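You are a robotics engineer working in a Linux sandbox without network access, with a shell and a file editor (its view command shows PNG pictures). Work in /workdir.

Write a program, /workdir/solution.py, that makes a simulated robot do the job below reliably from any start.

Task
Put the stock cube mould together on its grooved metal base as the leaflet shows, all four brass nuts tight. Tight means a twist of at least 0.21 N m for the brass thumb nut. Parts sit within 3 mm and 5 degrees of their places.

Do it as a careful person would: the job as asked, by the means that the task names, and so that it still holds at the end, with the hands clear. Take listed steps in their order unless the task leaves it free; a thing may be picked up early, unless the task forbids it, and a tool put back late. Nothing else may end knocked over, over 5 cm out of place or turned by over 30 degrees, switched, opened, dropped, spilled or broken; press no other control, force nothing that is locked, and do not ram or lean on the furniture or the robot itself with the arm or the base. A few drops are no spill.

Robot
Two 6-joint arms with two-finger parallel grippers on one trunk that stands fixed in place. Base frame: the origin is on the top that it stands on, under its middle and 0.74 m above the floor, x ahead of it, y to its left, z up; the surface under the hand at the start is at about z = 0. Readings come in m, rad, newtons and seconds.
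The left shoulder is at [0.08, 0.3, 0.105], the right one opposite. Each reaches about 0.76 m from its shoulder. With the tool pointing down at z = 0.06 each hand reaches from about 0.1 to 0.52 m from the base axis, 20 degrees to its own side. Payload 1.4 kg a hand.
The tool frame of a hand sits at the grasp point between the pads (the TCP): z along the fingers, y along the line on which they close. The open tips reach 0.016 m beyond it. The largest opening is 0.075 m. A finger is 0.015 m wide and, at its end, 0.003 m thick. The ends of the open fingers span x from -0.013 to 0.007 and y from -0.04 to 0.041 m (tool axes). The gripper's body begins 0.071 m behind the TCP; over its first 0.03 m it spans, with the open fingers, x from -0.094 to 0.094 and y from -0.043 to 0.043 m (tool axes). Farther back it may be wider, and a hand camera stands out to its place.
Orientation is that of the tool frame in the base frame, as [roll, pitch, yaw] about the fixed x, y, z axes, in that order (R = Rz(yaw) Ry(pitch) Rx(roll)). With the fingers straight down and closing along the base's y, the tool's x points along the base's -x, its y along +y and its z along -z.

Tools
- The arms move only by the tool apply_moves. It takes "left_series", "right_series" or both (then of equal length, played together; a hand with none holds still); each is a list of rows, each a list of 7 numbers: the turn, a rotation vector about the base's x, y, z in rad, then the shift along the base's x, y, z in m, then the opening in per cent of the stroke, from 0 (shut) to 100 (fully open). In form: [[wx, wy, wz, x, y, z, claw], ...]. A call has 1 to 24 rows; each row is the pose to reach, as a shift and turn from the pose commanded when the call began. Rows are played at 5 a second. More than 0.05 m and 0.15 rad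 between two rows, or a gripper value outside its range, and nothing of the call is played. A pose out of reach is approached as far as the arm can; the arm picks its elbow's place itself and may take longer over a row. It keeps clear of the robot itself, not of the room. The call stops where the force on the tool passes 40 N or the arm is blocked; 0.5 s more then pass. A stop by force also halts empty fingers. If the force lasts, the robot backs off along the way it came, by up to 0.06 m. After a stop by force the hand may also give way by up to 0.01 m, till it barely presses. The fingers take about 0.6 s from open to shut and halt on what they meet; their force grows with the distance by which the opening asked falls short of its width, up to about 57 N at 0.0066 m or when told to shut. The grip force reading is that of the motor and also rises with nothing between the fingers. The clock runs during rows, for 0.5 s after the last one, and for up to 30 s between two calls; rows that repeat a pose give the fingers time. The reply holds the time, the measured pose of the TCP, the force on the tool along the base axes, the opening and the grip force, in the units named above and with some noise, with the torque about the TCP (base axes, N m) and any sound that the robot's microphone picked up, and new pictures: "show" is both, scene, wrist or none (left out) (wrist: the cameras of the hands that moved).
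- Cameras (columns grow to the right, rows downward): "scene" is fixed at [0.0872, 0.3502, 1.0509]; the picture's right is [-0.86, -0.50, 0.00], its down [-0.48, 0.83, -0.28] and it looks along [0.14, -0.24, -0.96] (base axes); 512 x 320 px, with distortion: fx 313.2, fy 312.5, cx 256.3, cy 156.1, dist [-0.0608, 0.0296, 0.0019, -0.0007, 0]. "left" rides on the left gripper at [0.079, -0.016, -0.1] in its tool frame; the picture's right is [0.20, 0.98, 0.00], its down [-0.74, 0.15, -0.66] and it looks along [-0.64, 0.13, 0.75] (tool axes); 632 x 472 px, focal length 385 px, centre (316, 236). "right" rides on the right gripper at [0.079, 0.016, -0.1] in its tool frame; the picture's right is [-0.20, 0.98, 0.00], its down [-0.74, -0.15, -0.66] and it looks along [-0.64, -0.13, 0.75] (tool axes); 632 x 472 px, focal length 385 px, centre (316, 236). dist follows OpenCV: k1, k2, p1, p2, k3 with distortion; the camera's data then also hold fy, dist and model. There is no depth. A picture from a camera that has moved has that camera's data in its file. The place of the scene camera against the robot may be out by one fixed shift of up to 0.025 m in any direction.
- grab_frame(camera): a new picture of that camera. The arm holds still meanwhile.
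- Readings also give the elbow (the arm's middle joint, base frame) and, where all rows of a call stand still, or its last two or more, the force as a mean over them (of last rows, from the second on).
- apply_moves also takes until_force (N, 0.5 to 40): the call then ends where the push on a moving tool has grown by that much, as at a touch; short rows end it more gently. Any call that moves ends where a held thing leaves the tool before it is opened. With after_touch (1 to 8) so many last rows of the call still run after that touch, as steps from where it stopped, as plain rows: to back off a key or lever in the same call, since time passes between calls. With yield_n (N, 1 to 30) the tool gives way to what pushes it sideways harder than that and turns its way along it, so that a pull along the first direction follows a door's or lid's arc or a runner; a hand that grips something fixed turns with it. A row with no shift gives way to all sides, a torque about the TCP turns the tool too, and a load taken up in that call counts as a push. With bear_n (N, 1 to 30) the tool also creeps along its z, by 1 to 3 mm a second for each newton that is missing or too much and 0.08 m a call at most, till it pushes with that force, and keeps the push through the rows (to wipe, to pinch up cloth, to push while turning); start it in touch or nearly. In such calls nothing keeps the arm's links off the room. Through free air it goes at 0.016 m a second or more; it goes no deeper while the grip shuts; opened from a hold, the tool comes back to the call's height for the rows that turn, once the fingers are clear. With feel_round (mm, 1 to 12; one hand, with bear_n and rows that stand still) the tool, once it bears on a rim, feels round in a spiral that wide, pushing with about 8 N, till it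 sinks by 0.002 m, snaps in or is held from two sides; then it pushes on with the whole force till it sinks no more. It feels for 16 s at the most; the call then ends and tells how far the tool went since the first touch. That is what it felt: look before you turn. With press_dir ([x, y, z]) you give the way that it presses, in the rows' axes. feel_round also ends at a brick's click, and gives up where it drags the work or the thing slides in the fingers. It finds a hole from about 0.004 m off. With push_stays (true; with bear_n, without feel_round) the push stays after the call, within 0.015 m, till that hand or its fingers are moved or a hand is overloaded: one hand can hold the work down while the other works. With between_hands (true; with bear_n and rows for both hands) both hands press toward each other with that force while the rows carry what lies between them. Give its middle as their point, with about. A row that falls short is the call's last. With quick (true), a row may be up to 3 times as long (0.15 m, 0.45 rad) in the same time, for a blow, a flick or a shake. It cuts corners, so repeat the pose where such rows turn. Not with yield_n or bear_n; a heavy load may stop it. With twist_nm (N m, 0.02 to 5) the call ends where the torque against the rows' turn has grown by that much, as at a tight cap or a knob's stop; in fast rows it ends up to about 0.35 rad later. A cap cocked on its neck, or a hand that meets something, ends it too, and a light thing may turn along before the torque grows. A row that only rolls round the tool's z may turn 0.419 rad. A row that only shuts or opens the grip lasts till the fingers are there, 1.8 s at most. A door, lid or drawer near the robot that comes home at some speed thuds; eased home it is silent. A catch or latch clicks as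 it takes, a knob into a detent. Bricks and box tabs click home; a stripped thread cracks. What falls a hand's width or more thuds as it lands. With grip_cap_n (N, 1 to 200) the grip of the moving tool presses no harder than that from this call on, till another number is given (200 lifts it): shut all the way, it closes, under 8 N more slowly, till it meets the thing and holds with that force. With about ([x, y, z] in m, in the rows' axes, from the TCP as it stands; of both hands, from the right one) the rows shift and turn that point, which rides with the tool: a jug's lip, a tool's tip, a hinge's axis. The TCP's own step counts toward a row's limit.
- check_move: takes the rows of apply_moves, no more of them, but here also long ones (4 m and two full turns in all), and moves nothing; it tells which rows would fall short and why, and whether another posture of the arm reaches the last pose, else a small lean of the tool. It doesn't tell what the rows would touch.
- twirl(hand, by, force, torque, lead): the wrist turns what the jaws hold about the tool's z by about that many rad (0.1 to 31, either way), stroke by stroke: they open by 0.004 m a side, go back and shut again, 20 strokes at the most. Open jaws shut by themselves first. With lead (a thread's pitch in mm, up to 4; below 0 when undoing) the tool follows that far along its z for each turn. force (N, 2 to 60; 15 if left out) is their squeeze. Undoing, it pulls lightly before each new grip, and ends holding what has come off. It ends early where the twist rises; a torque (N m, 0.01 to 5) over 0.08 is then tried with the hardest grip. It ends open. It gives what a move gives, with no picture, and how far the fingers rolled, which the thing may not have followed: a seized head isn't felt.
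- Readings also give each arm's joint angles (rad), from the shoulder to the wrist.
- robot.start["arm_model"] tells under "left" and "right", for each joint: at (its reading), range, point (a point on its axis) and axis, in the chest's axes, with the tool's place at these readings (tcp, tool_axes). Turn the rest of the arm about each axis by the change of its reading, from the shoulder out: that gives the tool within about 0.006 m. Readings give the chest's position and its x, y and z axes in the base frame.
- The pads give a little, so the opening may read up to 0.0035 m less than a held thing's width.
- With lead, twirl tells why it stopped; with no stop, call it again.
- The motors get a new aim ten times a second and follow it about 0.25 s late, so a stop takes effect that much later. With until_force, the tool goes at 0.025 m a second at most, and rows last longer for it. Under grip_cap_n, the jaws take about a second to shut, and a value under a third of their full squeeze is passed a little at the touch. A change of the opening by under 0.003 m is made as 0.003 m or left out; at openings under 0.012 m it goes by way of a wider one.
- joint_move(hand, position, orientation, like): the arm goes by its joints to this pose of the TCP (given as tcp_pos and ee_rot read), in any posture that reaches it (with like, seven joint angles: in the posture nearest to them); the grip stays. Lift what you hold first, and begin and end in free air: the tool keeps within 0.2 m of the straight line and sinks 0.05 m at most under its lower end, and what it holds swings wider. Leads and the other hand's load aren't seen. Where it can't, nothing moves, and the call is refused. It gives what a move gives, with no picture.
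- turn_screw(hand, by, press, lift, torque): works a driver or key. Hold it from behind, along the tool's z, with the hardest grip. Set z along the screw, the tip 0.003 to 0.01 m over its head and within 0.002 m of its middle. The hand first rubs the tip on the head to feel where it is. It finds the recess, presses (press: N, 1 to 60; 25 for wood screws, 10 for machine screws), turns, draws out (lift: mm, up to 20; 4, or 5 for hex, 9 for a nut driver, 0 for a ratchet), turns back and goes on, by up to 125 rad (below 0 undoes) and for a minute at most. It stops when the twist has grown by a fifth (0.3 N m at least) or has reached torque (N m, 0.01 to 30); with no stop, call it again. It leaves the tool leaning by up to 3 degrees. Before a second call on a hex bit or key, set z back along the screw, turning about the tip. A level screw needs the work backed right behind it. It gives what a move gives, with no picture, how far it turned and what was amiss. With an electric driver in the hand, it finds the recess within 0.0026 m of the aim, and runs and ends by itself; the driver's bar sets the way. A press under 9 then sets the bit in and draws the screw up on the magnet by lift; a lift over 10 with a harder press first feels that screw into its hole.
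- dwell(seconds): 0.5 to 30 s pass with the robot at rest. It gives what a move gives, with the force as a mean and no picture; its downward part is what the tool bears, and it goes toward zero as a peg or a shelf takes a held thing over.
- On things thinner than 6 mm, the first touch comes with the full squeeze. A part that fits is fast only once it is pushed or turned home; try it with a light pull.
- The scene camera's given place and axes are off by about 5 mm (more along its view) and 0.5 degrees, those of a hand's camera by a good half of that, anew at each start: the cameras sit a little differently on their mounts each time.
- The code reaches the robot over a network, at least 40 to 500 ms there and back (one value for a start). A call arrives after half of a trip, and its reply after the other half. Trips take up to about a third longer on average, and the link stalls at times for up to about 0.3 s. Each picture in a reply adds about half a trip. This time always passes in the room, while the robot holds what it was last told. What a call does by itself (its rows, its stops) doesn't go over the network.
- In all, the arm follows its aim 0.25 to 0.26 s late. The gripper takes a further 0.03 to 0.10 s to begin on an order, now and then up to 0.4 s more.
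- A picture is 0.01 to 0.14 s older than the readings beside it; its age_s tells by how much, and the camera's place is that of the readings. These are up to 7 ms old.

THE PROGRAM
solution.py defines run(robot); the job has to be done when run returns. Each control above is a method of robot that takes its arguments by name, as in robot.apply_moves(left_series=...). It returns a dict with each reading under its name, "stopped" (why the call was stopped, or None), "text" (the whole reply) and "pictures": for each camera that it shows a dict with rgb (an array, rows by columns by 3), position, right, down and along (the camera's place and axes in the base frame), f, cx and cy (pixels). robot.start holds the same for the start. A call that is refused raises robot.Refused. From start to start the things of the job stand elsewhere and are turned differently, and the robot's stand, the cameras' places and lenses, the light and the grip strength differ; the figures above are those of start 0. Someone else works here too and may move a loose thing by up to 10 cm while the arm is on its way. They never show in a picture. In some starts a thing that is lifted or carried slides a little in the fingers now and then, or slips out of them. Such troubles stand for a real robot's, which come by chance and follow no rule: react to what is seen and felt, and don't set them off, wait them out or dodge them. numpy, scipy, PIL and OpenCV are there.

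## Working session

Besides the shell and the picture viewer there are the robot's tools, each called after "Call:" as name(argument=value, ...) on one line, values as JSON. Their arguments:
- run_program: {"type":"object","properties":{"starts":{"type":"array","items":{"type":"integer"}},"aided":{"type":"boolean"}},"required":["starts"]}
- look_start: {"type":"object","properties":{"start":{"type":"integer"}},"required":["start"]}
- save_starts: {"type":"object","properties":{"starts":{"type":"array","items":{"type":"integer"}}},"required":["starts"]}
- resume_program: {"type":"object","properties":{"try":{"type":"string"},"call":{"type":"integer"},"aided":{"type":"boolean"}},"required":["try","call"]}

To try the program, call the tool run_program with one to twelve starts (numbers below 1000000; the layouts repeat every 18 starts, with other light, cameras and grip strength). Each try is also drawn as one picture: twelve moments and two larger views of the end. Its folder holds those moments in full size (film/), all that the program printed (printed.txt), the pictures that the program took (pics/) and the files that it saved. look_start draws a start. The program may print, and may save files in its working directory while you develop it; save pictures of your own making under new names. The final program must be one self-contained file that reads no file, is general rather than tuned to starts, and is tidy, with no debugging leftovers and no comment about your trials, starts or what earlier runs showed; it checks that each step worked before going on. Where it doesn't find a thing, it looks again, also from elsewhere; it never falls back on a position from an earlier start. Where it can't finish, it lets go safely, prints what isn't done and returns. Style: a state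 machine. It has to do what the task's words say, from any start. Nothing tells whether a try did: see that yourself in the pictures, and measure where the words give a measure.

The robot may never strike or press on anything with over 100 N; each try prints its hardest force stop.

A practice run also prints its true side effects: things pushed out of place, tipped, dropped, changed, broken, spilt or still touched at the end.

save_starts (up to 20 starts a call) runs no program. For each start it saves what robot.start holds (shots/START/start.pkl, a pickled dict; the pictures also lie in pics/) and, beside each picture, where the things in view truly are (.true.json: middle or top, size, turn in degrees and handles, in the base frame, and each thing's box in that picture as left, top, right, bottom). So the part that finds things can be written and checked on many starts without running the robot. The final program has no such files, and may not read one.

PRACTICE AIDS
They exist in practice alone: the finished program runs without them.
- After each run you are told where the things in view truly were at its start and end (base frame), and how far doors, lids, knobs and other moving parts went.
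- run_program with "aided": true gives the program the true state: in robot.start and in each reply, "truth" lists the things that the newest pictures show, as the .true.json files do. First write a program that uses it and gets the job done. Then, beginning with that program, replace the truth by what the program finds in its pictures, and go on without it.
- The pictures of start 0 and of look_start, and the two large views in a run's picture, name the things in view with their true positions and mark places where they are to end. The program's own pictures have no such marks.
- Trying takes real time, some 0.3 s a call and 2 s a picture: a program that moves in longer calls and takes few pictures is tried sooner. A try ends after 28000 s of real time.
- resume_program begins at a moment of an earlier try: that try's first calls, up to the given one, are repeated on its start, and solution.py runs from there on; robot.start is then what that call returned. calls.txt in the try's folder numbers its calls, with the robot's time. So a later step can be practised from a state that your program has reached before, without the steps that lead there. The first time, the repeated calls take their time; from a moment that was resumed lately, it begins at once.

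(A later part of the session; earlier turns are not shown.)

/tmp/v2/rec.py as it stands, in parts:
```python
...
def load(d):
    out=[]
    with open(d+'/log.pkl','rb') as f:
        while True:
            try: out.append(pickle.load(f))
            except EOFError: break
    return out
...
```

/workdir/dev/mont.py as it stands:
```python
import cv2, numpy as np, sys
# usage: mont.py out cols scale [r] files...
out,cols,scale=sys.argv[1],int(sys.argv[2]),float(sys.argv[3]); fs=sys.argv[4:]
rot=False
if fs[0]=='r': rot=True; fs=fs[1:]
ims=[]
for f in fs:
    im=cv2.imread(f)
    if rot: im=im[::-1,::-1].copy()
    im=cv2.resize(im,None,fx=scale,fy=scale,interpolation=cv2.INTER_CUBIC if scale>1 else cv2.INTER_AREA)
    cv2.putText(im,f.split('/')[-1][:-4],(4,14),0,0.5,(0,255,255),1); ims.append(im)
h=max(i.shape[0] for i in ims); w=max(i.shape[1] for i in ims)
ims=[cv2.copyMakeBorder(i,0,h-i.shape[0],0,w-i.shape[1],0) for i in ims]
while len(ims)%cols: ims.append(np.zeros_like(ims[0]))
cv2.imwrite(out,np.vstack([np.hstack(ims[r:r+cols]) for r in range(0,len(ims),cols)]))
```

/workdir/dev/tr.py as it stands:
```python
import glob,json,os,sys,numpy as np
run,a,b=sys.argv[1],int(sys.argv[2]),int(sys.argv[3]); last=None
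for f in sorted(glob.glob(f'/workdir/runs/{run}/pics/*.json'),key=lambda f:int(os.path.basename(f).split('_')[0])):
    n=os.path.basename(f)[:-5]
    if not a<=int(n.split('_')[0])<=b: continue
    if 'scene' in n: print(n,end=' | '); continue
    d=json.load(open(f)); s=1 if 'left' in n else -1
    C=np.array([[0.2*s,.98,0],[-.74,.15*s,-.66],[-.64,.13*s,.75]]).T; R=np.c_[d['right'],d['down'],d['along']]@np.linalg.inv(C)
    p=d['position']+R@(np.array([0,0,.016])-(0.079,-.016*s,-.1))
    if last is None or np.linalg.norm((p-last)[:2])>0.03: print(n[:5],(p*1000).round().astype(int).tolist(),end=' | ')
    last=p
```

View /tmp/m.png

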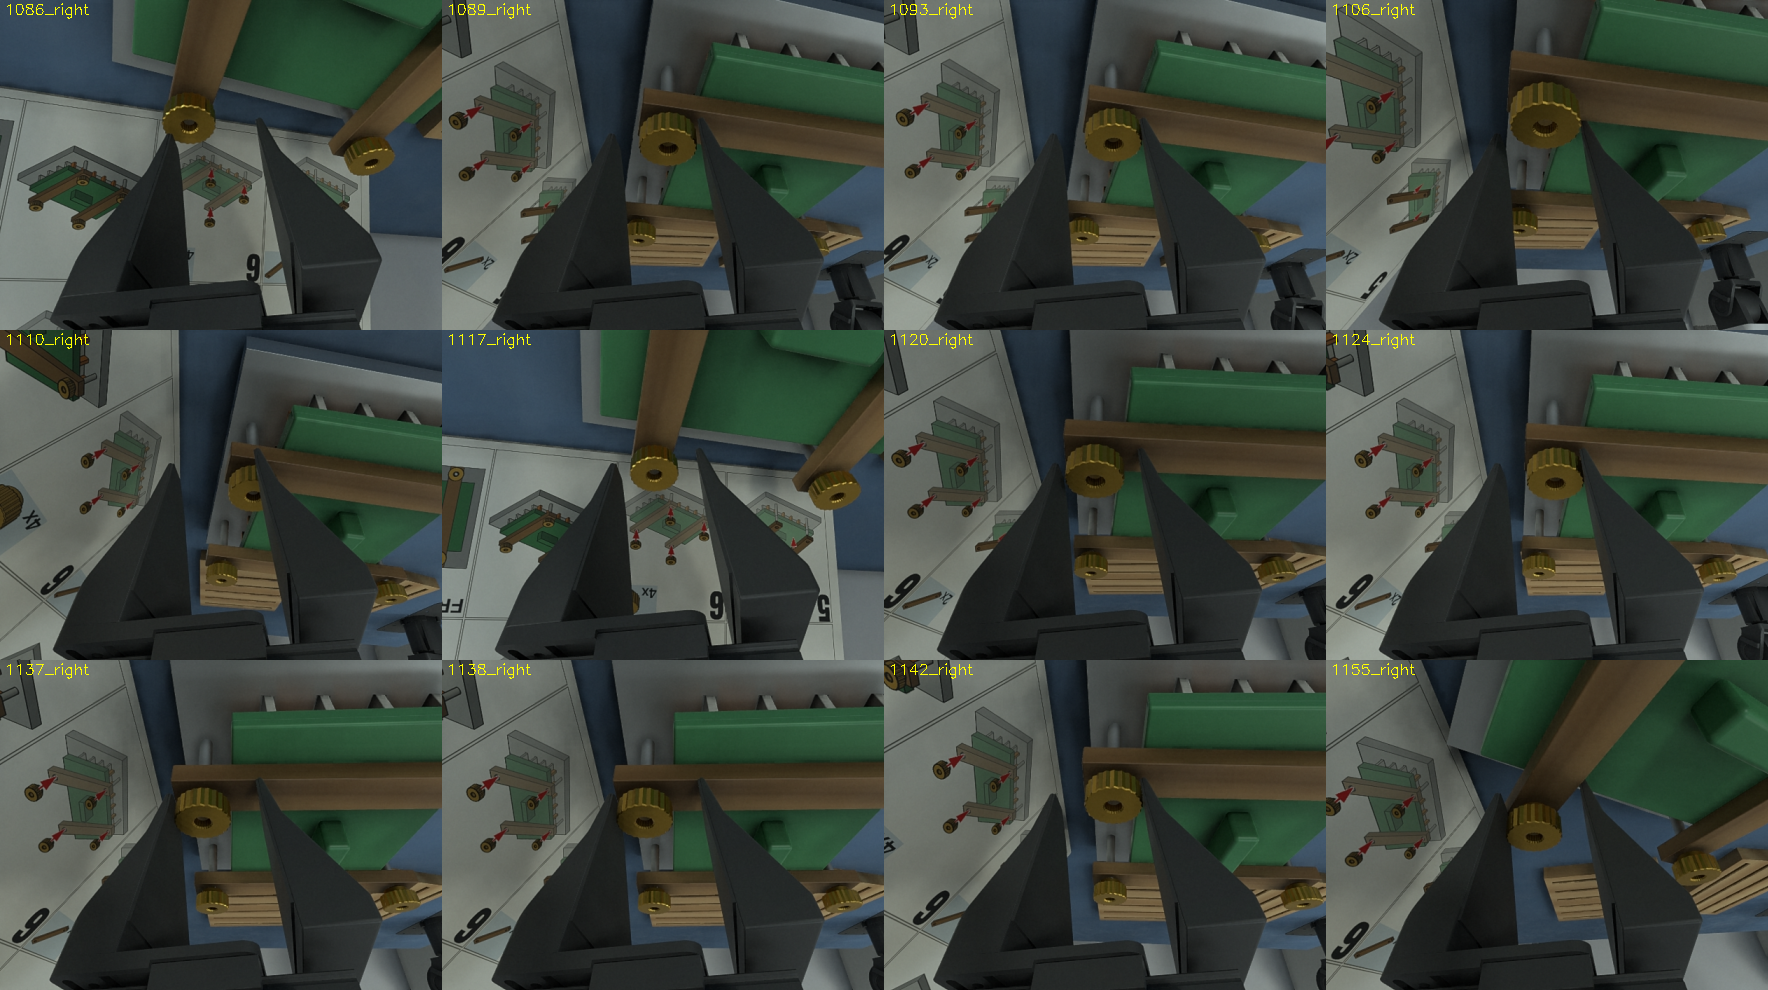

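```bash
cd /workdir; cat > dev/tr2.py <<'EOF'
import glob,json,os,sys,numpy as np
run,a,b=sys.argv[1],int(sys.argv[2]),int(sys.argv[3])
for f in sorted(glob.glob(f'/workdir/runs/{run}/pics/*.json'),key=lambda f:int(os.path.basename(f).split('_')[0])):
    n=os.path.basename(f)[:-5]
    if not a<=int(n.split('_')[0])<=b or 'scene' in n: continue
    d=json.load(open(f)); s=1 if 'left' in n else -1
    C=np.array([[0.2*s,.98,0],[-.74,.15*s,-.66],[-.64,.13*s,.75]]).T; R=np.c_[d['right'],d['down'],d['along']]@np.linalg.inv(C)
    p=d['position']+R@(np.array([0,0,.016])-(0.079,-.016*s,-.1))
    print(n[:6],(p*1000).round(1).tolist(),'z axis',R[:,2].round(2).tolist(),'yaw',round(np.arctan2(-R[0,1],R[1,1]),2))
EOF
python3 dev/tr2.py 036_start436 1075 1160; cat runs/036_start436/pics/1106_right.json; grep -n "def strokes" -A28 src/60_plan.py; sed -n 1,45p src/60_plan.py
```

```text
1075_l [330.8, 7.7, 74.1] z axis [0.01, 0.09, -1.0] yaw 1.15
1081_l [332.2, 6.6, 73.6] z axis [0.01, 0.09, -1.0] yaw 1.15
1086_r [483.2, -104.8, 92.0] z axis [0.21, 0.09, -0.97] yaw 0.45
1089_r [490.3, -113.2, 73.4] z axis [0.01, 0.22, -0.98] yaw 1.89
1093_r [492.6, -113.6, 75.8] z axis [0.0, 0.21, -0.98] yaw 1.89
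1106_r [492.9, -88.2, 66.3] z axis [-0.02, 0.28, -0.96] yaw 1.91
1110_r [516.2, -123.6, 80.3] z axis [0.07, 0.18, -0.98] yaw 1.89
1117_r [480.1, -116.1, 92.2] z axis [0.17, 0.06, -0.99] yaw 0.36
1120_r [491.8, -107.2, 71.4] z axis [0.03, 0.23, -0.97] yaw 1.8
1124_r [500.6, -110.0, 72.4] z axis [0.01, 0.22, -0.98] yaw 1.84
1137_r [499.0, -107.3, 70.3] z axis [0.02, 0.22, -0.98] yaw 1.8
1138_r [499.0, -107.3, 70.3] z axis [0.02, 0.22, -0.98] yaw 1.8
1142_r [513.0, -98.6, 74.1] z axis [0.05, 0.23, -0.97] yaw 1.81
1155_r [504.9, -95.9, 64.7] z axis [0.02, 0.24, -0.97] yaw 1.7
1156_r [504.9, -95.9, 64.7] z axis [0.02, 0.24, -0.97] yaw 1.7
1157_r [504.9, -95.9, 64.7] z axis [0.02, 0.24, -0.97] yaw 1.7
{"position": [0.5065, -0.1972, 0.1563], "right": [-0.9898, -0.1404, -0.0207], "down": [-0.094, 0.5391, 0.837], "along": [-0.1063, 0.8305, -0.5468], "f": 385.0, "cx": 316.0, "cy": 236.0, "age_s": 0.027}241:    def strokes(self, nut):
242-        """The hand, its grip and the run of yaws (clockwise) that turn a nut on its stud farthest at a time."""
243-        options = []
244-        for hand, grip in itertools.product(self.hands, GRIPS["nut"]):
245-            run, heading = [], hand.heading_to(nut.pose())
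246-            cost = 2.5 * abs(grip.tilt) + self.aversion(hand, flat(*nut.pose()[:3, 3], heading) @ grip.tool)
247-            for yaw in heading + np.arange(2.4, -2.41, -0.1):
248-                fine = self.strain(hand, flat(*nut.pose()[:3, 3], yaw) @ grip.tool, 0.003, grip.opening, nut, 0.07) < 0.9
249-                run = run + [yaw] if fine else []
250-                if len(run) > 6:
251-                    options.append((min(0.1 * len(run), 3.3) - cost - 0.01 * abs(len(run) - 33), hand, grip, np.array(run)))
252-        if not options:
253-            raise Setback("no hand can turn this nut")
254-        return max(options, key=lambda option: option[0])[1:]


# ----------------------------------------------------------------------------------------------
# Choosing the hand, the grip and the way
# ----------------------------------------------------------------------------------------------

TILTS = np.r_[0:0.65:0.1, -0.2, -0.4, -0.6]
YAWS = np.arange(12) * np.pi / 6
ON_ITS_SIDE = -EX * np.pi / 2
BEARABLE, FEASIBLE = 4.0, 8.0
STAND_OFF = 0.1


class Grip:
    """A way to hold a part. Tips is the pose of the finger tips on it, with z toward where the hand comes from."""

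    def __init__(self, tips, tilt, width, opening, cost):
        self.tips, self.tilt, self.width, self.opening, self.cost = tips, tilt, width, opening, cost
        self.tool = tips @ tool_down((0, 0, 0), 0, tilt) @ flat(z=-FINGER_TIP)


def grips(tips, places, width, opening, cost=0.0, tilt_cost=0.5, advance=0.0):
    """Grips at places along a part, in all tilts. The tips advance with the tilt where the fingers must fit into a gap."""
    return [Grip(tips @ flat(place + advance * tilt), tilt, width, opening,
                 cost + max(tilt_cost * tilt, -2 * tilt) + 12 * abs(place)) for place in places for tilt in TILTS]


def side_grips(kind, place, depth):
    """Grips across the height of a part that lies on its side. They take it by an end, to leave room for the other hand."""
    _, width, height = SHAPES[kind].size
    face = pose(turn(-ON_ITS_SIDE), (0, depth - width / 2, height / 2))
    return [grip for yaw in (0, np.pi) for grip in grips(face @ flat(yaw=yaw), (place,), height, height + 0.013, -12 * place, 1.5)]


# A bar is best held short of its middle, where the camera sees the hole at its near end.
GRIPS = {"long slat": grips(flat(z=0.020), (0, -0.03, 0.03, -0.06, 0.06), 0.005, 0.018),
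         "cross slat": grips(flat(z=0.019), (-0.003, -0.033, 0.027), 0.005, 0.016, tilt_cost=1.2, advance=0.0115),
         "lid": grips(flat(z=0.016), (0,), 0.0155, 0.034) + grips(flat(z=0.016, yaw=np.pi / 2), (0,), 0.047, 0.064, 1.0),
         "bar": grips(flat(-0.03, 0, 0.004), (0, -0.02, 0.03, 0.055, 0.08), 0.024, 0.040),
         "nut": grips(flat(z=0.005), (0,), 0.027, 0.042)}
SIDE_GRIPS = {"long slat": side_grips("long slat", 0.06, 0.0045), "cross slat": side_grips("cross slat", 0.052, 0.0045),
              "lid": [], "bar": side_grips("bar", 0.06, 0.016), "nut": []}
# The height over its seat at which each part is lined up.
GATES = {"long slat": 0.016, "cross slat": 0.034, "lid": 0.012, "bar": 0.030, "nut": 0.010}
```

```bash
cd /workdir; python3 dev/tr.py 036_start436 560 790; echo; python3 dev/tr2.py 036_start436 690 780
```

```text
562_r [354, -6, 90] | 582_r [256, -518, 64] | 595_r [293, -122, 117] | 607_r [187, -87, 64] | 623_r [308, -4, 126] | 641_r [167, -178, 75] | 653_r [451, -147, 125] | 668_r [77, -444, 59] | 679_r [455, -12, 129] | 700_r [458, -138, 107] | 770_r [300, -120, 110] | 
690_ri [465.1, -18.2, 86.8] z axis [-0.11, 0.36, -0.93] yaw -1.2
693_ri [465.6, -17.9, 77.0] z axis [-0.11, 0.36, -0.93] yaw -1.2
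697_ri [467.5, -17.3, 119.0] z axis [-0.05, 0.4, -0.92] yaw -1.2
700_ri [457.6, -137.6, 107.3] z axis [0.14, 0.03, -0.99] yaw 0.76
703_ri [458.5, -135.2, 81.4] z axis [-0.01, 0.1, -1.0] yaw 2.37
706_ri [457.4, -139.6, 77.7] z axis [-0.04, 0.08, -1.0] yaw 2.37
712_ri [455.6, -139.9, 79.0] z axis [-0.05, 0.06, -1.0] yaw 2.38
718_ri [456.5, -140.1, 78.7] z axis [-0.04, 0.07, -1.0] yaw 2.38
725_ri [457.1, -140.3, 79.7] z axis [-0.04, 0.07, -1.0] yaw 2.38
731_ri [456.7, -139.8, 78.4] z axis [-0.04, 0.07, -1.0] yaw 2.37
737_ri [457.5, -140.1, 78.1] z axis [-0.04, 0.07, -1.0] yaw 2.38
743_ri [456.7, -138.5, 76.4] z axis [-0.04, 0.07, -1.0] yaw 2.38
749_ri [457.2, -138.6, 77.1] z axis [-0.04, 0.07, -1.0] yaw 2.37
756_ri [457.9, -139.3, 75.8] z axis [-0.04, 0.07, -1.0] yaw 2.38
762_ri [457.1, -138.4, 74.7] z axis [-0.04, 0.07, -1.0] yaw 2.37
768_ri [456.3, -140.1, 75.0] z axis [-0.04, 0.06, -1.0] yaw 2.38
770_ri [300.2, -120.0, 109.5] z axis [0.02, -0.01, -1.0] yaw 1.14
773_ri [295.8, -117.6, 80.5] z axis [0.04, 0.06, -1.0] yaw 2.73
775_ri [299.3, -121.1, 81.8] z axis [0.03, 0.02, -1.0] yaw 2.73
```

```bash
cd /workdir; python3 dev/tr2.py 036_start436 781 1032 | sed 's/z axis//; s/  */ /g'
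```

```text
781_ri [298.3, -122.7, 81.5] [0.04, 0.01, -1.0] yaw 2.72
788_ri [297.2, -121.0, 79.4] [0.03, 0.02, -1.0] yaw 2.73
794_ri [299.0, -120.6, 80.3] [0.03, 0.02, -1.0] yaw 2.73
800_ri [296.6, -121.7, 78.8] [0.03, 0.02, -1.0] yaw 2.73
806_ri [298.2, -120.1, 78.9] [0.03, 0.02, -1.0] yaw 2.73
812_ri [298.4, -120.1, 78.1] [0.03, 0.01, -1.0] yaw 2.73
818_ri [296.8, -121.7, 77.7] [0.03, 0.02, -1.0] yaw 2.73
825_ri [298.5, -120.8, 75.8] [0.03, 0.02, -1.0] yaw 2.73
831_ri [297.7, -121.4, 76.3] [0.03, 0.02, -1.0] yaw 2.73
837_ri [299.4, -120.3, 75.7] [0.03, 0.02, -1.0] yaw 2.73
843_ri [296.9, -119.7, 73.9] [0.03, 0.02, -1.0] yaw 2.73
846_ri [467.4, -30.7, 104.6] [0.33, 0.19, -0.92] yaw 0.58
849_ri [469.5, -13.9, 83.4] [0.03, 0.42, -0.91] yaw 1.68
851_ri [469.8, -18.3, 81.8] [-0.01, 0.4, -0.92] yaw 1.68
857_ri [466.6, -17.3, 79.5] [-0.03, 0.4, -0.92] yaw 1.69
859_ri [469.6, -18.3, 82.3] [-0.02, 0.4, -0.92] yaw 1.69
867_ri [475.3, -17.4, 82.4] [0.0, 0.4, -0.92] yaw 1.69
868_ri [475.3, -17.4, 82.4] [0.0, 0.4, -0.92] yaw 1.69
871_ri [478.8, -4.1, 80.3] [0.01, 0.42, -0.91] yaw 1.71
877_ri [482.9, -9.5, 81.0] [0.02, 0.42, -0.91] yaw 1.69
881_ri [484.3, -2.8, 77.6] [0.02, 0.43, -0.9] yaw 1.72
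888_ri [484.7, -2.3, 86.8] [0.03, 0.44, -0.9] yaw 1.69
890_ri [490.1, -7.2, 82.6] [0.05, 0.41, -0.91] yaw 1.69
896_ri [485.4, -6.2, 79.2] [0.02, 0.42, -0.91] yaw 1.68
898_ri [489.0, -4.7, 81.7] [0.03, 0.43, -0.91] yaw 1.71
906_ri [486.5, -9.8, 80.4] [0.02, 0.42, -0.91] yaw 1.69
911_ri [488.2, -5.3, 80.8] [0.03, 0.44, -0.9] yaw 1.72
918_ri [487.6, -6.7, 81.0] [0.03, 0.42, -0.91] yaw 1.69
919_ri [487.6, -6.7, 81.0] [0.03, 0.42, -0.91] yaw 1.69
923_ri [496.4, 3.6, 78.5] [0.06, 0.45, -0.89] yaw 1.7
929_ri [496.7, 7.3, 75.2] [0.05, 0.46, -0.89] yaw 1.68
933_ri [495.8, 6.0, 79.1] [0.05, 0.45, -0.89] yaw 1.69
939_ri [494.0, 3.7, 82.8] [0.06, 0.44, -0.9] yaw 1.69
943_ri [495.4, 4.2, 77.6] [0.05, 0.44, -0.9] yaw 1.69
949_ri [497.1, 11.8, 75.4] [0.05, 0.47, -0.88] yaw 1.69
953_ri [497.4, 2.7, 82.8] [0.06, 0.45, -0.89] yaw 1.68
963_ri [501.9, 4.6, 85.1] [0.08, 0.47, -0.88] yaw 1.68
967_ri [492.2, 5.3, 77.9] [0.05, 0.45, -0.89] yaw 1.71
973_ri [493.8, 5.7, 75.7] [0.05, 0.45, -0.89] yaw 1.69
975_ri [495.4, 2.7, 77.6] [0.06, 0.45, -0.89] yaw 1.69
981_ri [496.3, 5.5, 74.3] [0.05, 0.44, -0.9] yaw 1.68
985_ri [493.5, 3.7, 74.4] [0.04, 0.44, -0.9] yaw 1.69
994_ri [496.0, 27.3, 68.2] [0.03, 0.49, -0.87] yaw 1.71
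1000_r [497.8, -0.7, 101.7] [0.41, 0.24, -0.88] yaw 0.59
1003_r [498.5, 2.1, 82.6] [0.12, 0.51, -0.86] yaw 1.48
1005_r [493.2, 2.2, 76.2] [0.07, 0.5, -0.87] yaw 1.49
1011_r [495.0, 2.4, 75.7] [0.06, 0.49, -0.87] yaw 1.49
1017_l [337.2, 13.3, 105.2] [0.08, -0.04, -1.0] yaw -0.46
1020_l [332.4, 9.0, 78.1] [0.0, 0.09, -1.0] yaw 1.15
1026_l [331.1, 7.3, 78.9] [0.01, 0.09, -1.0] yaw 1.15
1032_l [329.7, 8.9, 78.2] [0.01, 0.09, -1.0] yaw 1.15
```

```bash
cd /workdir/runs/036_start436/pics; python3 /workdir/dev/mont.py /tmp/m.png 4 0.7 $(for n in 843 846 849 851 857 859 867 868 871 877 881 888; do ls ${n}_*.png; done); sed -n 778,830p ../calls.txt | awk '{printf "%s:%s ",$1+66,$2}'
```

```text
844:1556.5 845:1557.6 846:1559.1 847:1562.4 848:1563.4 849:1570.1 850:1572.6 851:1573.7 852:1575.7 853:1577.6 854:1578.7 855:1580.8 856:1581.9 857:1585.0 858:1587.8 859:1589.0 860:1590.5 861:1593.1 862:1594.2 863:1596.3 864:1597.4 865:1599.3 866:1601.4 867:1604.1 868:1605.5 869:1607.1 870:1609.7 871:1610.8 872:1613.2 873:1615.5 874:1616.7 875:1617.8 876:1620.7 877:1623.4 878:1624.7 879:1626.1 880:1628.8 881:1629.9 882:1632.5 883:1633.6 884:1634.8 885:1635.9 886:1637.9 887:1640.2 888:1643.2 889:1644.7 890:1646.1 891:1648.8 892:1649.8 893:1652.2 894:1653.3 895:1656.2 896:1658.8 
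```

View /tmp/m.png

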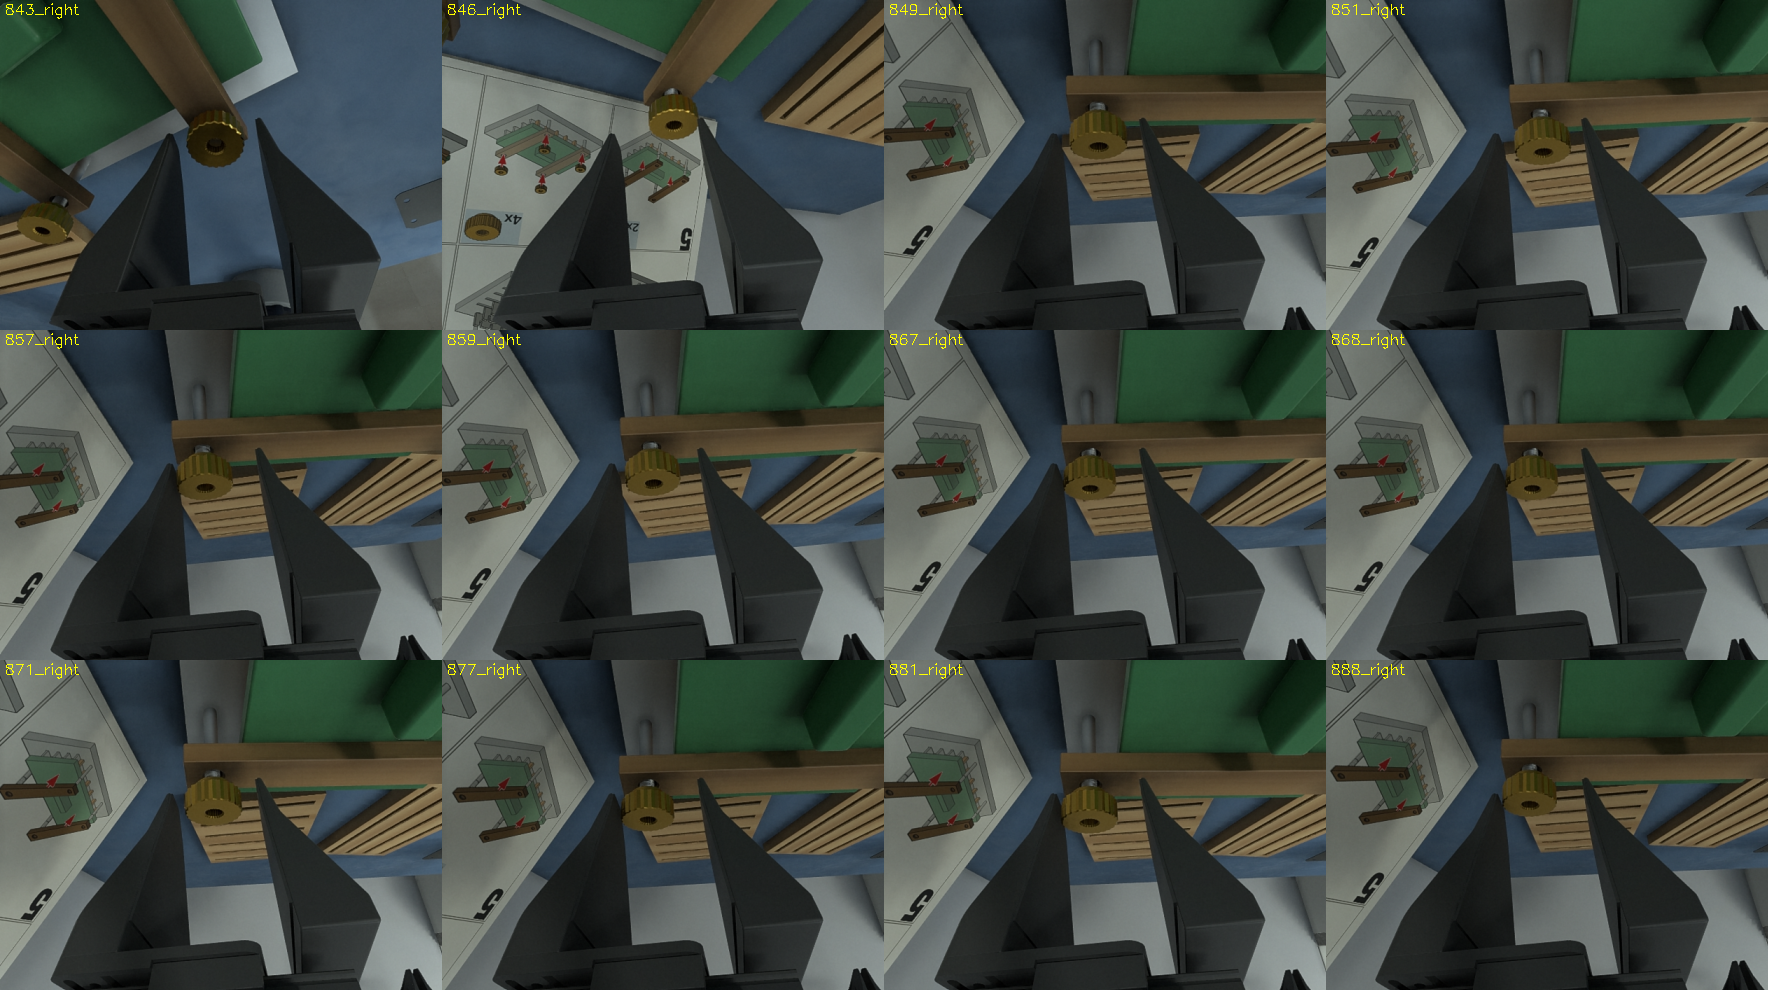

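```bash
cd /workdir; cat dev/mk.sh dev/lg.sh; cat dev/dbg.py; cat dev/rec.py
```

```text
#!/bin/bash
# usage: mk.sh 'stop expression' [checkpoint file] ; writes the dev solution.py
cd /workdir; python3 dev/build.py
R=None; [ -n "$2" ] && R="'/workdir/runs/$2'"
cat > solution.py <<F
import sys; sys.path.insert(0,'/workdir/dev')
import dbg
def run(robot): dbg.main(robot,resume=$R,stop=lambda j:$1)
F
#!/bin/bash
# lg.sh run from to [pattern]
awk -v a=$2 -v b=$3 '{n=substr($1,2)+0} n>=a&&n<=b' /workdir/runs/$1/dbg.txt | grep -v LAST | grep "${4:-.}" | sed 's/TRUTH \[[^]]*\]//; s/  */ /g; s/array//g; s/\[ /[/g' | cut -c1-${W:-170}
"""Development wrapper round Job: logging, overlays, checkpoints."""
from dv import *
import core, os, pickle, time, sys, traceback
from rec import Rec
np.set_printoptions(precision=1,suppress=True,linewidth=220)
mm=lambda v:np.asarray(v)*1000
class G: job=None; f=None; off=0; ov=True; stop=None; t0=time.time()
def log(*a):
    print(f'[{G.job.robot._n-1+G.off}]',*a,file=G.f); G.f.flush()
def name(p): return f'{p.kind}#{p.belief.parts.index(p)}' if p in p.belief.parts else 'fingers'
def truth(part,reply):
    ts=[u for u in reply.get('truth') or [] if part.kind.split()[0] in u['name'] and part.kind.split()[-1] in u['name']]
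    if not ts or part.root().local is None: return ''
    c=apply(part.pose(),EZ*part.shape.size[2]/2); t=min(ts,key=lambda u:np.linalg.norm(np.array(u['centre'])-c))
    if np.linalg.norm(np.array(t['centre'])-c)>0.04: return ''
    b=[u for u in reply['truth'] if u['name']=='mould base']
    if b: G.base=flat(*b[0]['centre'][:2],0,np.radians(b[0]['yaw']))
    r=mm(apply(inverse(G.base),t['centre'])) if hasattr(G,'base') else ''
    return f"TRUTH {t['centre']} inbase {r} yaw {t['yaw']} tilt {t['tilt']} {t['foot_top_z']}"
_read=Hand.read
def read(s,reply): _read(s,reply); s.reply=reply; s.grip_force=reply[s.side+'_grasp_force']
Hand.read=read
_learn=Belief.learn
def learn(s,picture,camera,parts):
    m=_learn(s,picture,camera,parts); G.ms.append(m); return m
Belief.learn=learn
_obs=Belief.observe
def observe(s,picture,camera,parts,need,*a,**k):
    G.ms=[]; t=time.time(); r=_obs(s,picture,camera,parts,need,*a,**k); h=camera.parent
    txt=' | '.join(' '.join('%s%d:%.2f'%(g[0].kind[0] if g[0].kind else 'f',*(lambda x:(x.points,x.edges))(Match.of([m[p] for p in g]))) for g in need) for m in G.ms)
    log('   obs',h.side[0],'OK' if r else 'FAIL',txt,f'{time.time()-t:.1f}s','F',h.force,'op',round(h.opening*1000,1))
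    if G.ov:
        n=G.job.robot._n-1+G.off; cv2.imwrite(f'ov/{n:04d}.jpg',overlay(s,picture,camera,parts,scale=1.5)[:580])
    j=G.job
    if r:
        poor=[f'{name(p)}:{m.points:.0f}:{m.edges:.2f}' for p,m in max(G.ms,key=lambda m:Match.of(m.values()).share()).items() if m.points>25 and m.edges<0.6]
        if poor: log('      POOR',*poor)
    if h.held and j.fitting is not None and j.state in('carry','fit'):
        log('      rel',mm(twist_of(inverse(where(j.fitting.target))@h.held.pose())),truth(h.held,h.reply))
    return r
Belief.observe=observe
def wrapm(cls,n,after):
    f=getattr(cls,n)
    def g(s,*a,**k):
        t=time.time(); r=f(s,*a,**k); after(s,r,time.time()-t,*a,**k); return r
    setattr(cls,n,g)
wrapm(Bench,'swing',lambda s,r,t,h,goal,*a:log('  travel',h.side,mm(h.miss(goal))))
wrapm(Hand,'go',lambda s,r,t,goal,*a,**k:log('  go',mm(s.miss(goal)),'F',s.force))
wrapm(Hand,'settle',lambda s,r,t,goal,*a,**k:r and log('  settle',r,mm(s.miss(goal))))
wrapm(Hand,'open_to',lambda s,r,t,w,*a,**k:log('  open',w,'->',s.opening,s.grip_force,'F',s.force,'T',mm(s.torque)))
def traced(s,r,t,poses,**k):
    if 'pushes' in k or 'speed' in k or k.get('touch'): log('  trace' if 'pushes' in k else '  step',mm(s.miss(poses[-1])),'F',s.force,'T',mm(s.torque),truth(s.held,s.reply) if s.held else '',r or '')
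wrapm(Hand,'trace',traced)
wrapm(Planner,'plan',lambda s,r,t,*a:log('PLAN',r and (float(round(r.cost,2)),r.hand.side,name(r.part),'tilt',float(round(r.grip.tilt,2)),mm(r.grip.tips[:3,3]),'seat' if r.target.seat else 'RELAY','SIDE'*(r.grip in SIDE_GRIPS[r.part.kind]),'MEET'*(r.meeting is not None),mm(r.target.local[:3,3])),f'{t:.1f}s'))
wrapm(Planner,'strokes',lambda s,r,t,*a:log('STROKES',r[0].side,'tilt',round(r[1].tilt,2),'span',round(np.ptp(r[2]),2),f'{t:.1f}s'))
wrapm(Fitting,'inspect',lambda s,r,t:log('INSPECT',name(s.part),mm(twist_of(inverse(s.target.local)@G.last_local.get(s.part,s.part.local))),truth(s.part,s.hand.reply)))
wrapm(Screwing,'twist',lambda s,r,t:log('  TWIST',s.nut.belief.parts.index(s.nut),G.job.rounds[s.nut],round(1000*r),round(1000*s.hand.torque[2])))
wrapm(Bench,'confirm',lambda s,r,t,v,kind,place:log('  confirm',kind,mm(place[:2,3]),[mm(p.local[:2,3]) for p in s.things[kind] if p.local is not None]))
G.last_local={}
wrapm(Hand,'barred',lambda s,r,t,path,since=0:r and log('  BARRED',s.side,since,mm(s.pose_at(path[-1])[:3,3]),round(1000*min(map(s.leeway,path[since:])))))
_recount=Bench.recount
def recount(s,p,h,rack):
    G.ms=[]; r=_recount(s,p,h,rack); log('  recount',*['%d:%.2f'%(m.points,m.edges) for m in (Match.of(x.values()) for x in G.ms)],'->','%.2f'%r.edges); return r
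Bench.recount=recount
_sight=Bench.sight
def sight(s,hand,*a,**k):
    r=_sight(s,hand,*a,**k)
    for p in k.get('alone',()):
        G.last_local[p]=p.local
        if G.job.state=='screw': log('      nut',mm(p.local[:3,3]),truth(p,hand.reply))
    return r
Bench.sight=sight
def checkpoint(j):
    r=j.robot; holders=[j,j.bench,*j.bench.hands]; keep=[h.reply for h in j.bench.hands]; tr=getattr(j,'trouble',None); j.trouble=None
    for o in holders: o.robot=None
    pics=[h.picture for h in j.bench.hands]
    for h in j.bench.hands: h.reply=h.picture=None
    pickle.dump(j,open(f'ck/{r._n-1+G.off:04d}.pkl','wb'))
    for o in holders: o.robot=r
    for h,k,p in zip(j.bench.hands,keep,pics): h.reply=k; h.picture=p
    j.trouble=tr
_hunt=Bench.hunt
def describe(part,T):
    return f"mid {mm(apply(T,EZ*part.shape.size[2]/2))} x {T[:3,0]*100} z {T[:3,2]*100}"
def hunt(s,views,part,place):
    t=time.time(); so=s.belief.settle_on; mo=Hunt.merit_of
    def merit_of(h,T): G.merit=mo(h,T); return G.merit
    def settle_on(options,attempt,least=0.0):
        def a(o):
            G.ms=[]; m=attempt(o); ms=[x[part] for x in G.ms[-len(views):]]
            log('     cand %.2f'%m,'merit %.2f'%G.merit,*['%d:%.2f'%(x.points,x.edges) for x in ms],describe(part,part.local)); return m
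        return so(options,a,least)
    s.belief.settle_on=settle_on; Hunt.merit_of=merit_of
    try: lead=_hunt(s,views,part,place)
    finally: del s.belief.settle_on; Hunt.merit_of=mo
    found=part.local is not None
    log('HUNT',name(part),mm(place[:2,3]),f'{time.time()-t:.0f}s',found and (describe(part,part.pose()),part.parent and part.parent.kind,bool(part.on_table()),truth(part,views[-1].hand.reply)))
    if G.ov:
        keep=s.belief.save(); qs=[h.q for h in s.hands]; ims=[]
        for v in views:
            v.hand.recall(v.q); ps=s.in_view(v.hand)
            if ps: _learn(s.belief,v.picture,v.hand.camera,ps)
            ims.append(overlay(s.belief,v.picture,v.hand.camera,[part] if found else [],scale=1.5)[:580])
        sheet(ims,3,f'ov/hunt{G.job.robot._n-1+G.off:04d}.jpg'); s.belief.restore(keep)
        for h,q in zip(s.hands,qs): h.q=q
    if lead is not None: log('LEAD',describe(part,lead))
    return lead
Bench.hunt=hunt
wrapm(Bench,'forget',lambda s,r,t,part:log('FORGET',name(part),mm(s.last_seen[part][:3,3])))
class Stop(Exception): pass
LIMIT=9000
def stated(n):
    f=getattr(Job,n)
    def g(s):
        log('STATE',n,f'{time.time()-G.t0:.0f}s')
        if n not in('recover','progress','choose'): checkpoint(s)
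        if n in('recover','give_up'): log('LAST',[h.reply['text'][-300:] for h in s.bench.hands if h in s.bench.unparked])
        if G.stop and G.stop(s) or time.time()-G.t0>LIMIT: raise Stop()
        try: return f(s)
        except (Setback,s.robot.Refused) as e: log('SETBACK',e); raise
    setattr(Job,n,g)
for n in [n for n,f in vars(Job).items() if callable(f) and f.__code__.co_argcount==1 and n not in('run','at_hand')]: stated(n)
def begin(robot,resume=None,stop=None,ov=True):
    for d in ('ov','ck'): os.makedirs(d,exist_ok=True)
    G.f=open('dbg.txt','w'); G.stop=stop; G.ov=ov; r=Rec(robot)
    if resume:
        j=pickle.load(open(resume,'rb')); G.off=int(os.path.basename(resume)[:4])
        for o in [j,j.bench,*j.bench.hands]: o.robot=r
        for h in j.bench.hands: h.reply=robot.start
        for p in j.bench.belief.parts: p.shape=SHAPES[p.kind]
    else: j=Job(r)
    G.job=j; return j
def main(robot,**k):
    j=begin(robot,**k)
    try: j.run()
    except Stop: print('stopped by dev')
    except Exception: log('CRASH',traceback.format_exc()); print('CRASH',traceback.format_exc()[-200:])
"""Development wrapper: logs every call and reply to log.pkl (pictures as files)."""
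import pickle, time, cv2, os, numpy as np
class Rec:
    def __init__(s,robot):
        s._r=robot; s.Refused=robot.Refused; s.start=robot.start; s._n=0; s._f=open('log.pkl','wb'); os.makedirs('im',exist_ok=True)
        s._log('start',{},robot.start,0)
    def _log(s,name,kw,r,dt):
        r=dict(r); pics={}
        for c,p in (r.get('pictures') or {}).items():
            p=dict(p); f=f'im/{s._n:04d}_{c}.png'; cv2.imwrite(f,p.pop('rgb')[:,:,::-1],[cv2.IMWRITE_PNG_COMPRESSION,1]); p['file']=f; pics[c]=p
        r['pictures']=pics
        pickle.dump((s._n,name,kw,r,dt),s._f); s._f.flush(); s._n+=1
    def note(s,tag,**kw):
        pickle.dump((s._n-1,'note',dict(tag=tag,**kw),{},0),s._f); s._f.flush()
    def __getattr__(s,name):
        def call(**kw):
            t=time.time()
            try: r=getattr(s._r,name)(**kw)
            except s.Refused as e:
                s._log(name,kw,{'refused':str(e)},time.time()-t); raise
            s._log(name,kw,r,time.time()-t); return r
        return call
def load(d):
    out=[]
    with open(d+'/log.pkl','rb') as f:
        while True:
            try: out.append(pickle.load(f))
            except EOFError: break
    return out
def picture(d,p):
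    p=dict(p); p['rgb']=cv2.imread(d+'/'+p['file'])[:,:,::-1].copy(); return p
```

```bash
cd /workdir; for r in 432 441 447; do echo "== $r"; python3 dev/tr.py 036_start$r 45 2000 | sed 's/, /,/g; s/ | / /g; s/_\([lr]\)[a-z]* /\1/g'; echo; done
```

```text
== 432
047r[184,-366,132] 051r[145,-411,133] 055r[86,-436,133] 062l[282,154,118] 065l[262,364,88] 078l[413,113,81] 141l[238,378,89] 152l[381,112,79] 167l[212,397,88] 181l[354,114,78] 195l[190,413,89] 206l[323,115,77] 222l[456,326,87] 236l[361,37,103] 258l[453,359,86] 274l[363,65,106] 293l[452,391,87] 302l[365,94,100] 329l[451,423,84] 346l[371,127,103] 376l[450,455,86] 390l[371,154,102] 411l[449,487,83] 420l[374,184,108] 447r[410,-162,70] 456r[428,53,107] 458r[316,62,109] 460r[381,96,91] 491r[278,-36,118] 499l[145,-174,72] 512l[347,173,121] 537r[299,-346,55] 546r[392,35,118] 594l[164,65,65] 603l[297,184,116] 619l[223,20,68] 628l[284,63,118] 640l[275,-149,64] 653l[456,168,119] 664l[505,69,64] 688_scene 691r[406,-29,116] 696l[422,86,121] 698l[393,109,122] 700l[488,25,65] 707_scene 710r[407,-53,115] 715l[396,82,124] 717l[465,137,120] 719l[488,25,64] 750l[442,47,117] 839l[284,60,106] 912l[456,165,107] 976l[297,179,103] 1043_ [443,42,97] 1088_ [284,59,98] 1101_ [457,166,96] 1144_ [298,179,96] 1167_ [443,43,97] 1180_ [283,60,95] 1193_ [456,165,96] 1203_ [296,178,94] 
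== 441
045r[183,-365,133] 048r[143,-415,133] 052r[92,-440,136] 057l[301,403,85] 069l[250,32,81] 087l[326,396,83] 100l[249,62,79] 135l[356,388,84] 147l[252,92,81] 159l[383,380,88] 169l[253,121,79] 183l[528,381,82] 195l[178,77,104] 217l[524,411,80] 231l[207,78,104] 259l[536,349,81] 274l[236,76,105] 295l[518,441,85] 305l[269,76,104] 326l[540,316,87] 340l[300,76,104] 364l[546,282,79] 381l[328,76,105] 401r[448,-132,75] 413r[205,33,109] 415r[205,143,110] 417r[247,93,109] 440r[188,-27,121] 443r[343,-157,64] 463_scene 466r[275,-164,115] 471l[286,-47,121] 476r[269,-111,118] 482l[342,-99,70] 499l[323,103,123] 522r[276,-341,64] 534r[189,140,124] 554r[286,-158,65] 563r[184,10,116] 575r[231,-80,65] 588r[302,10,118] 604l[423,18,65] 618l[318,155,123] 630l[78,-85,76] 647_scene 655l[111,-14,120] 661r[90,-109,120] 687l[114,-142,66] 740l[241,-58,61] 749_scene 752r[205,-85,121] 757r[235,-84,120] 762_scene 765l[193,-14,122] 770r[192,-100,121] 777l[146,-86,69] 789l[198,158,121] 801l[312,-3,107] 863l[191,-2,107] 929l[315,156,103] 996l[194,158,106] 1065_ [310,-3,99] 1106_ [189,-3,100] 1138_ [317,155,96] 1164_ [194,160,97] 1185_ [309,-5,97] 1195_ [190,-1,100] 1204_ [314,157,95] 1214_ [195,159,98] 
== 447
046r[184,-369,133] 050r[143,-410,132] 054r[90,-438,134] 060l[387,382,119] 063l[316,380,84] 074l[407,115,74] 090l[295,379,91] 102l[378,111,76] 115l[267,371,91] 127l[347,112,71] 143l[237,361,91] 154l[314,106,77] 170l[475,395,88] 183l[360,32,105] 204l[481,367,84] 218l[364,63,99] 242l[468,428,87] 261l[362,92,100] 291l[487,336,84] 307l[365,123,104] 332l[463,458,89] 347l[365,151,106] 370l[494,305,83] 382l[363,180,101] 412r[463,-134,75] 422r[434,58,101] 424r[328,60,103] 426r[383,102,95] 460r[281,-32,119] 466l[286,-118,69] 483l[334,168,116] 506l[344,-91,68] 520l[334,49,120] 543l[234,-39,63] 554l[287,168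,119] 569l[162,4,69] 578l[284,58,115] 590l[234,-230,65] 594_scene 599r[183,-171,118] 602r[234,-272,116] 607l[505,86,66] 617l[451,176,128] 632l[185,-184,66] 646l[447,50,119] 664l[283,49,108] 737l[444,50,107] 817l[286,167,105] 877l[447,169,105] 944l[283,49,97] 966l[445,52,95] 998l[287,167,99] 1042_ [449,170,96] 1063_ [283,47,97] 1073_ [445,50,95] 1085_ [287,168,98] 1094_ [447,168,98] 
```

```bash
cd /workdir; python3 dev/tr2.py 036_start432 664 749 | sed 's/z axis//; s/  */ /g'; cd runs/036_start432/pics; python3 /workdir/dev/mont.py /tmp/m.png 5 0.6 $(ls *_left.png | sort -n | awk -F_ '$1>=664 && $1<=748 && !($1>690 && $1<699) && !($1>707 && $1<719)')
```

```text
664_le [504.9, 69.4, 64.4] [-0.09, -0.48, -0.87] yaw -1.79
666_le [505.4, 68.6, 29.8] [-0.11, -0.47, -0.88] yaw -1.79
669_le [490.2, 53.8, 26.4] [-0.1, -0.47, -0.88] yaw -1.79
675_le [493.0, 48.2, 19.0] [-0.08, -0.49, -0.87] yaw -1.79
679_le [492.5, 47.9, 12.8] [-0.08, -0.49, -0.87] yaw -1.79
684_le [484.0, 51.0, 58.4] [0.22, -0.03, -0.98] yaw -0.04
691_ri [405.9, -29.4, 115.7] [0.23, 0.23, -0.95] yaw 0.75
696_le [421.6, 86.1, 121.3] [0.18, -0.11, -0.98] yaw -0.49
698_le [392.8, 108.8, 121.5] [0.34, -0.19, -0.92] yaw -0.48
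700_le [488.3, 25.4, 64.5] [0.25, -0.17, -0.95] yaw -0.53
702_le [487.9, 24.1, 28.8] [0.26, -0.17, -0.95] yaw -0.53
710_ri [406.7, -52.9, 114.5] [0.25, 0.22, -0.95] yaw 0.71
715_le [395.8, 81.9, 123.8] [0.33, -0.23, -0.92] yaw -0.55
717_le [465.4, 137.1, 119.7] [0.09, -0.38, -0.92] yaw -1.32
719_le [488.1, 25.3, 63.9] [0.31, 0.07, -0.95] yaw 0.36
721_le [491.7, 23.6, 29.1] [0.3, 0.09, -0.95] yaw 0.37
725_le [490.3, 24.5, 30.0] [0.3, 0.09, -0.95] yaw 0.37
727_le [498.9, 18.5, 13.1] [0.33, 0.07, -0.94] yaw 0.37
735_le [486.9, 27.5, 66.2] [0.16, -0.26, -0.95] yaw -0.98
737_le [488.8, 26.2, 25.1] [0.16, -0.26, -0.95] yaw -0.98
739_le [491.9, 25.0, 13.3] [0.18, -0.27, -0.95] yaw -0.98
743_le [490.8, 24.3, 10.1] [0.18, -0.27, -0.95] yaw -0.98
748_le [483.8, 25.1, 46.7] [0.17, -0.27, -0.95] yaw -0.98
```

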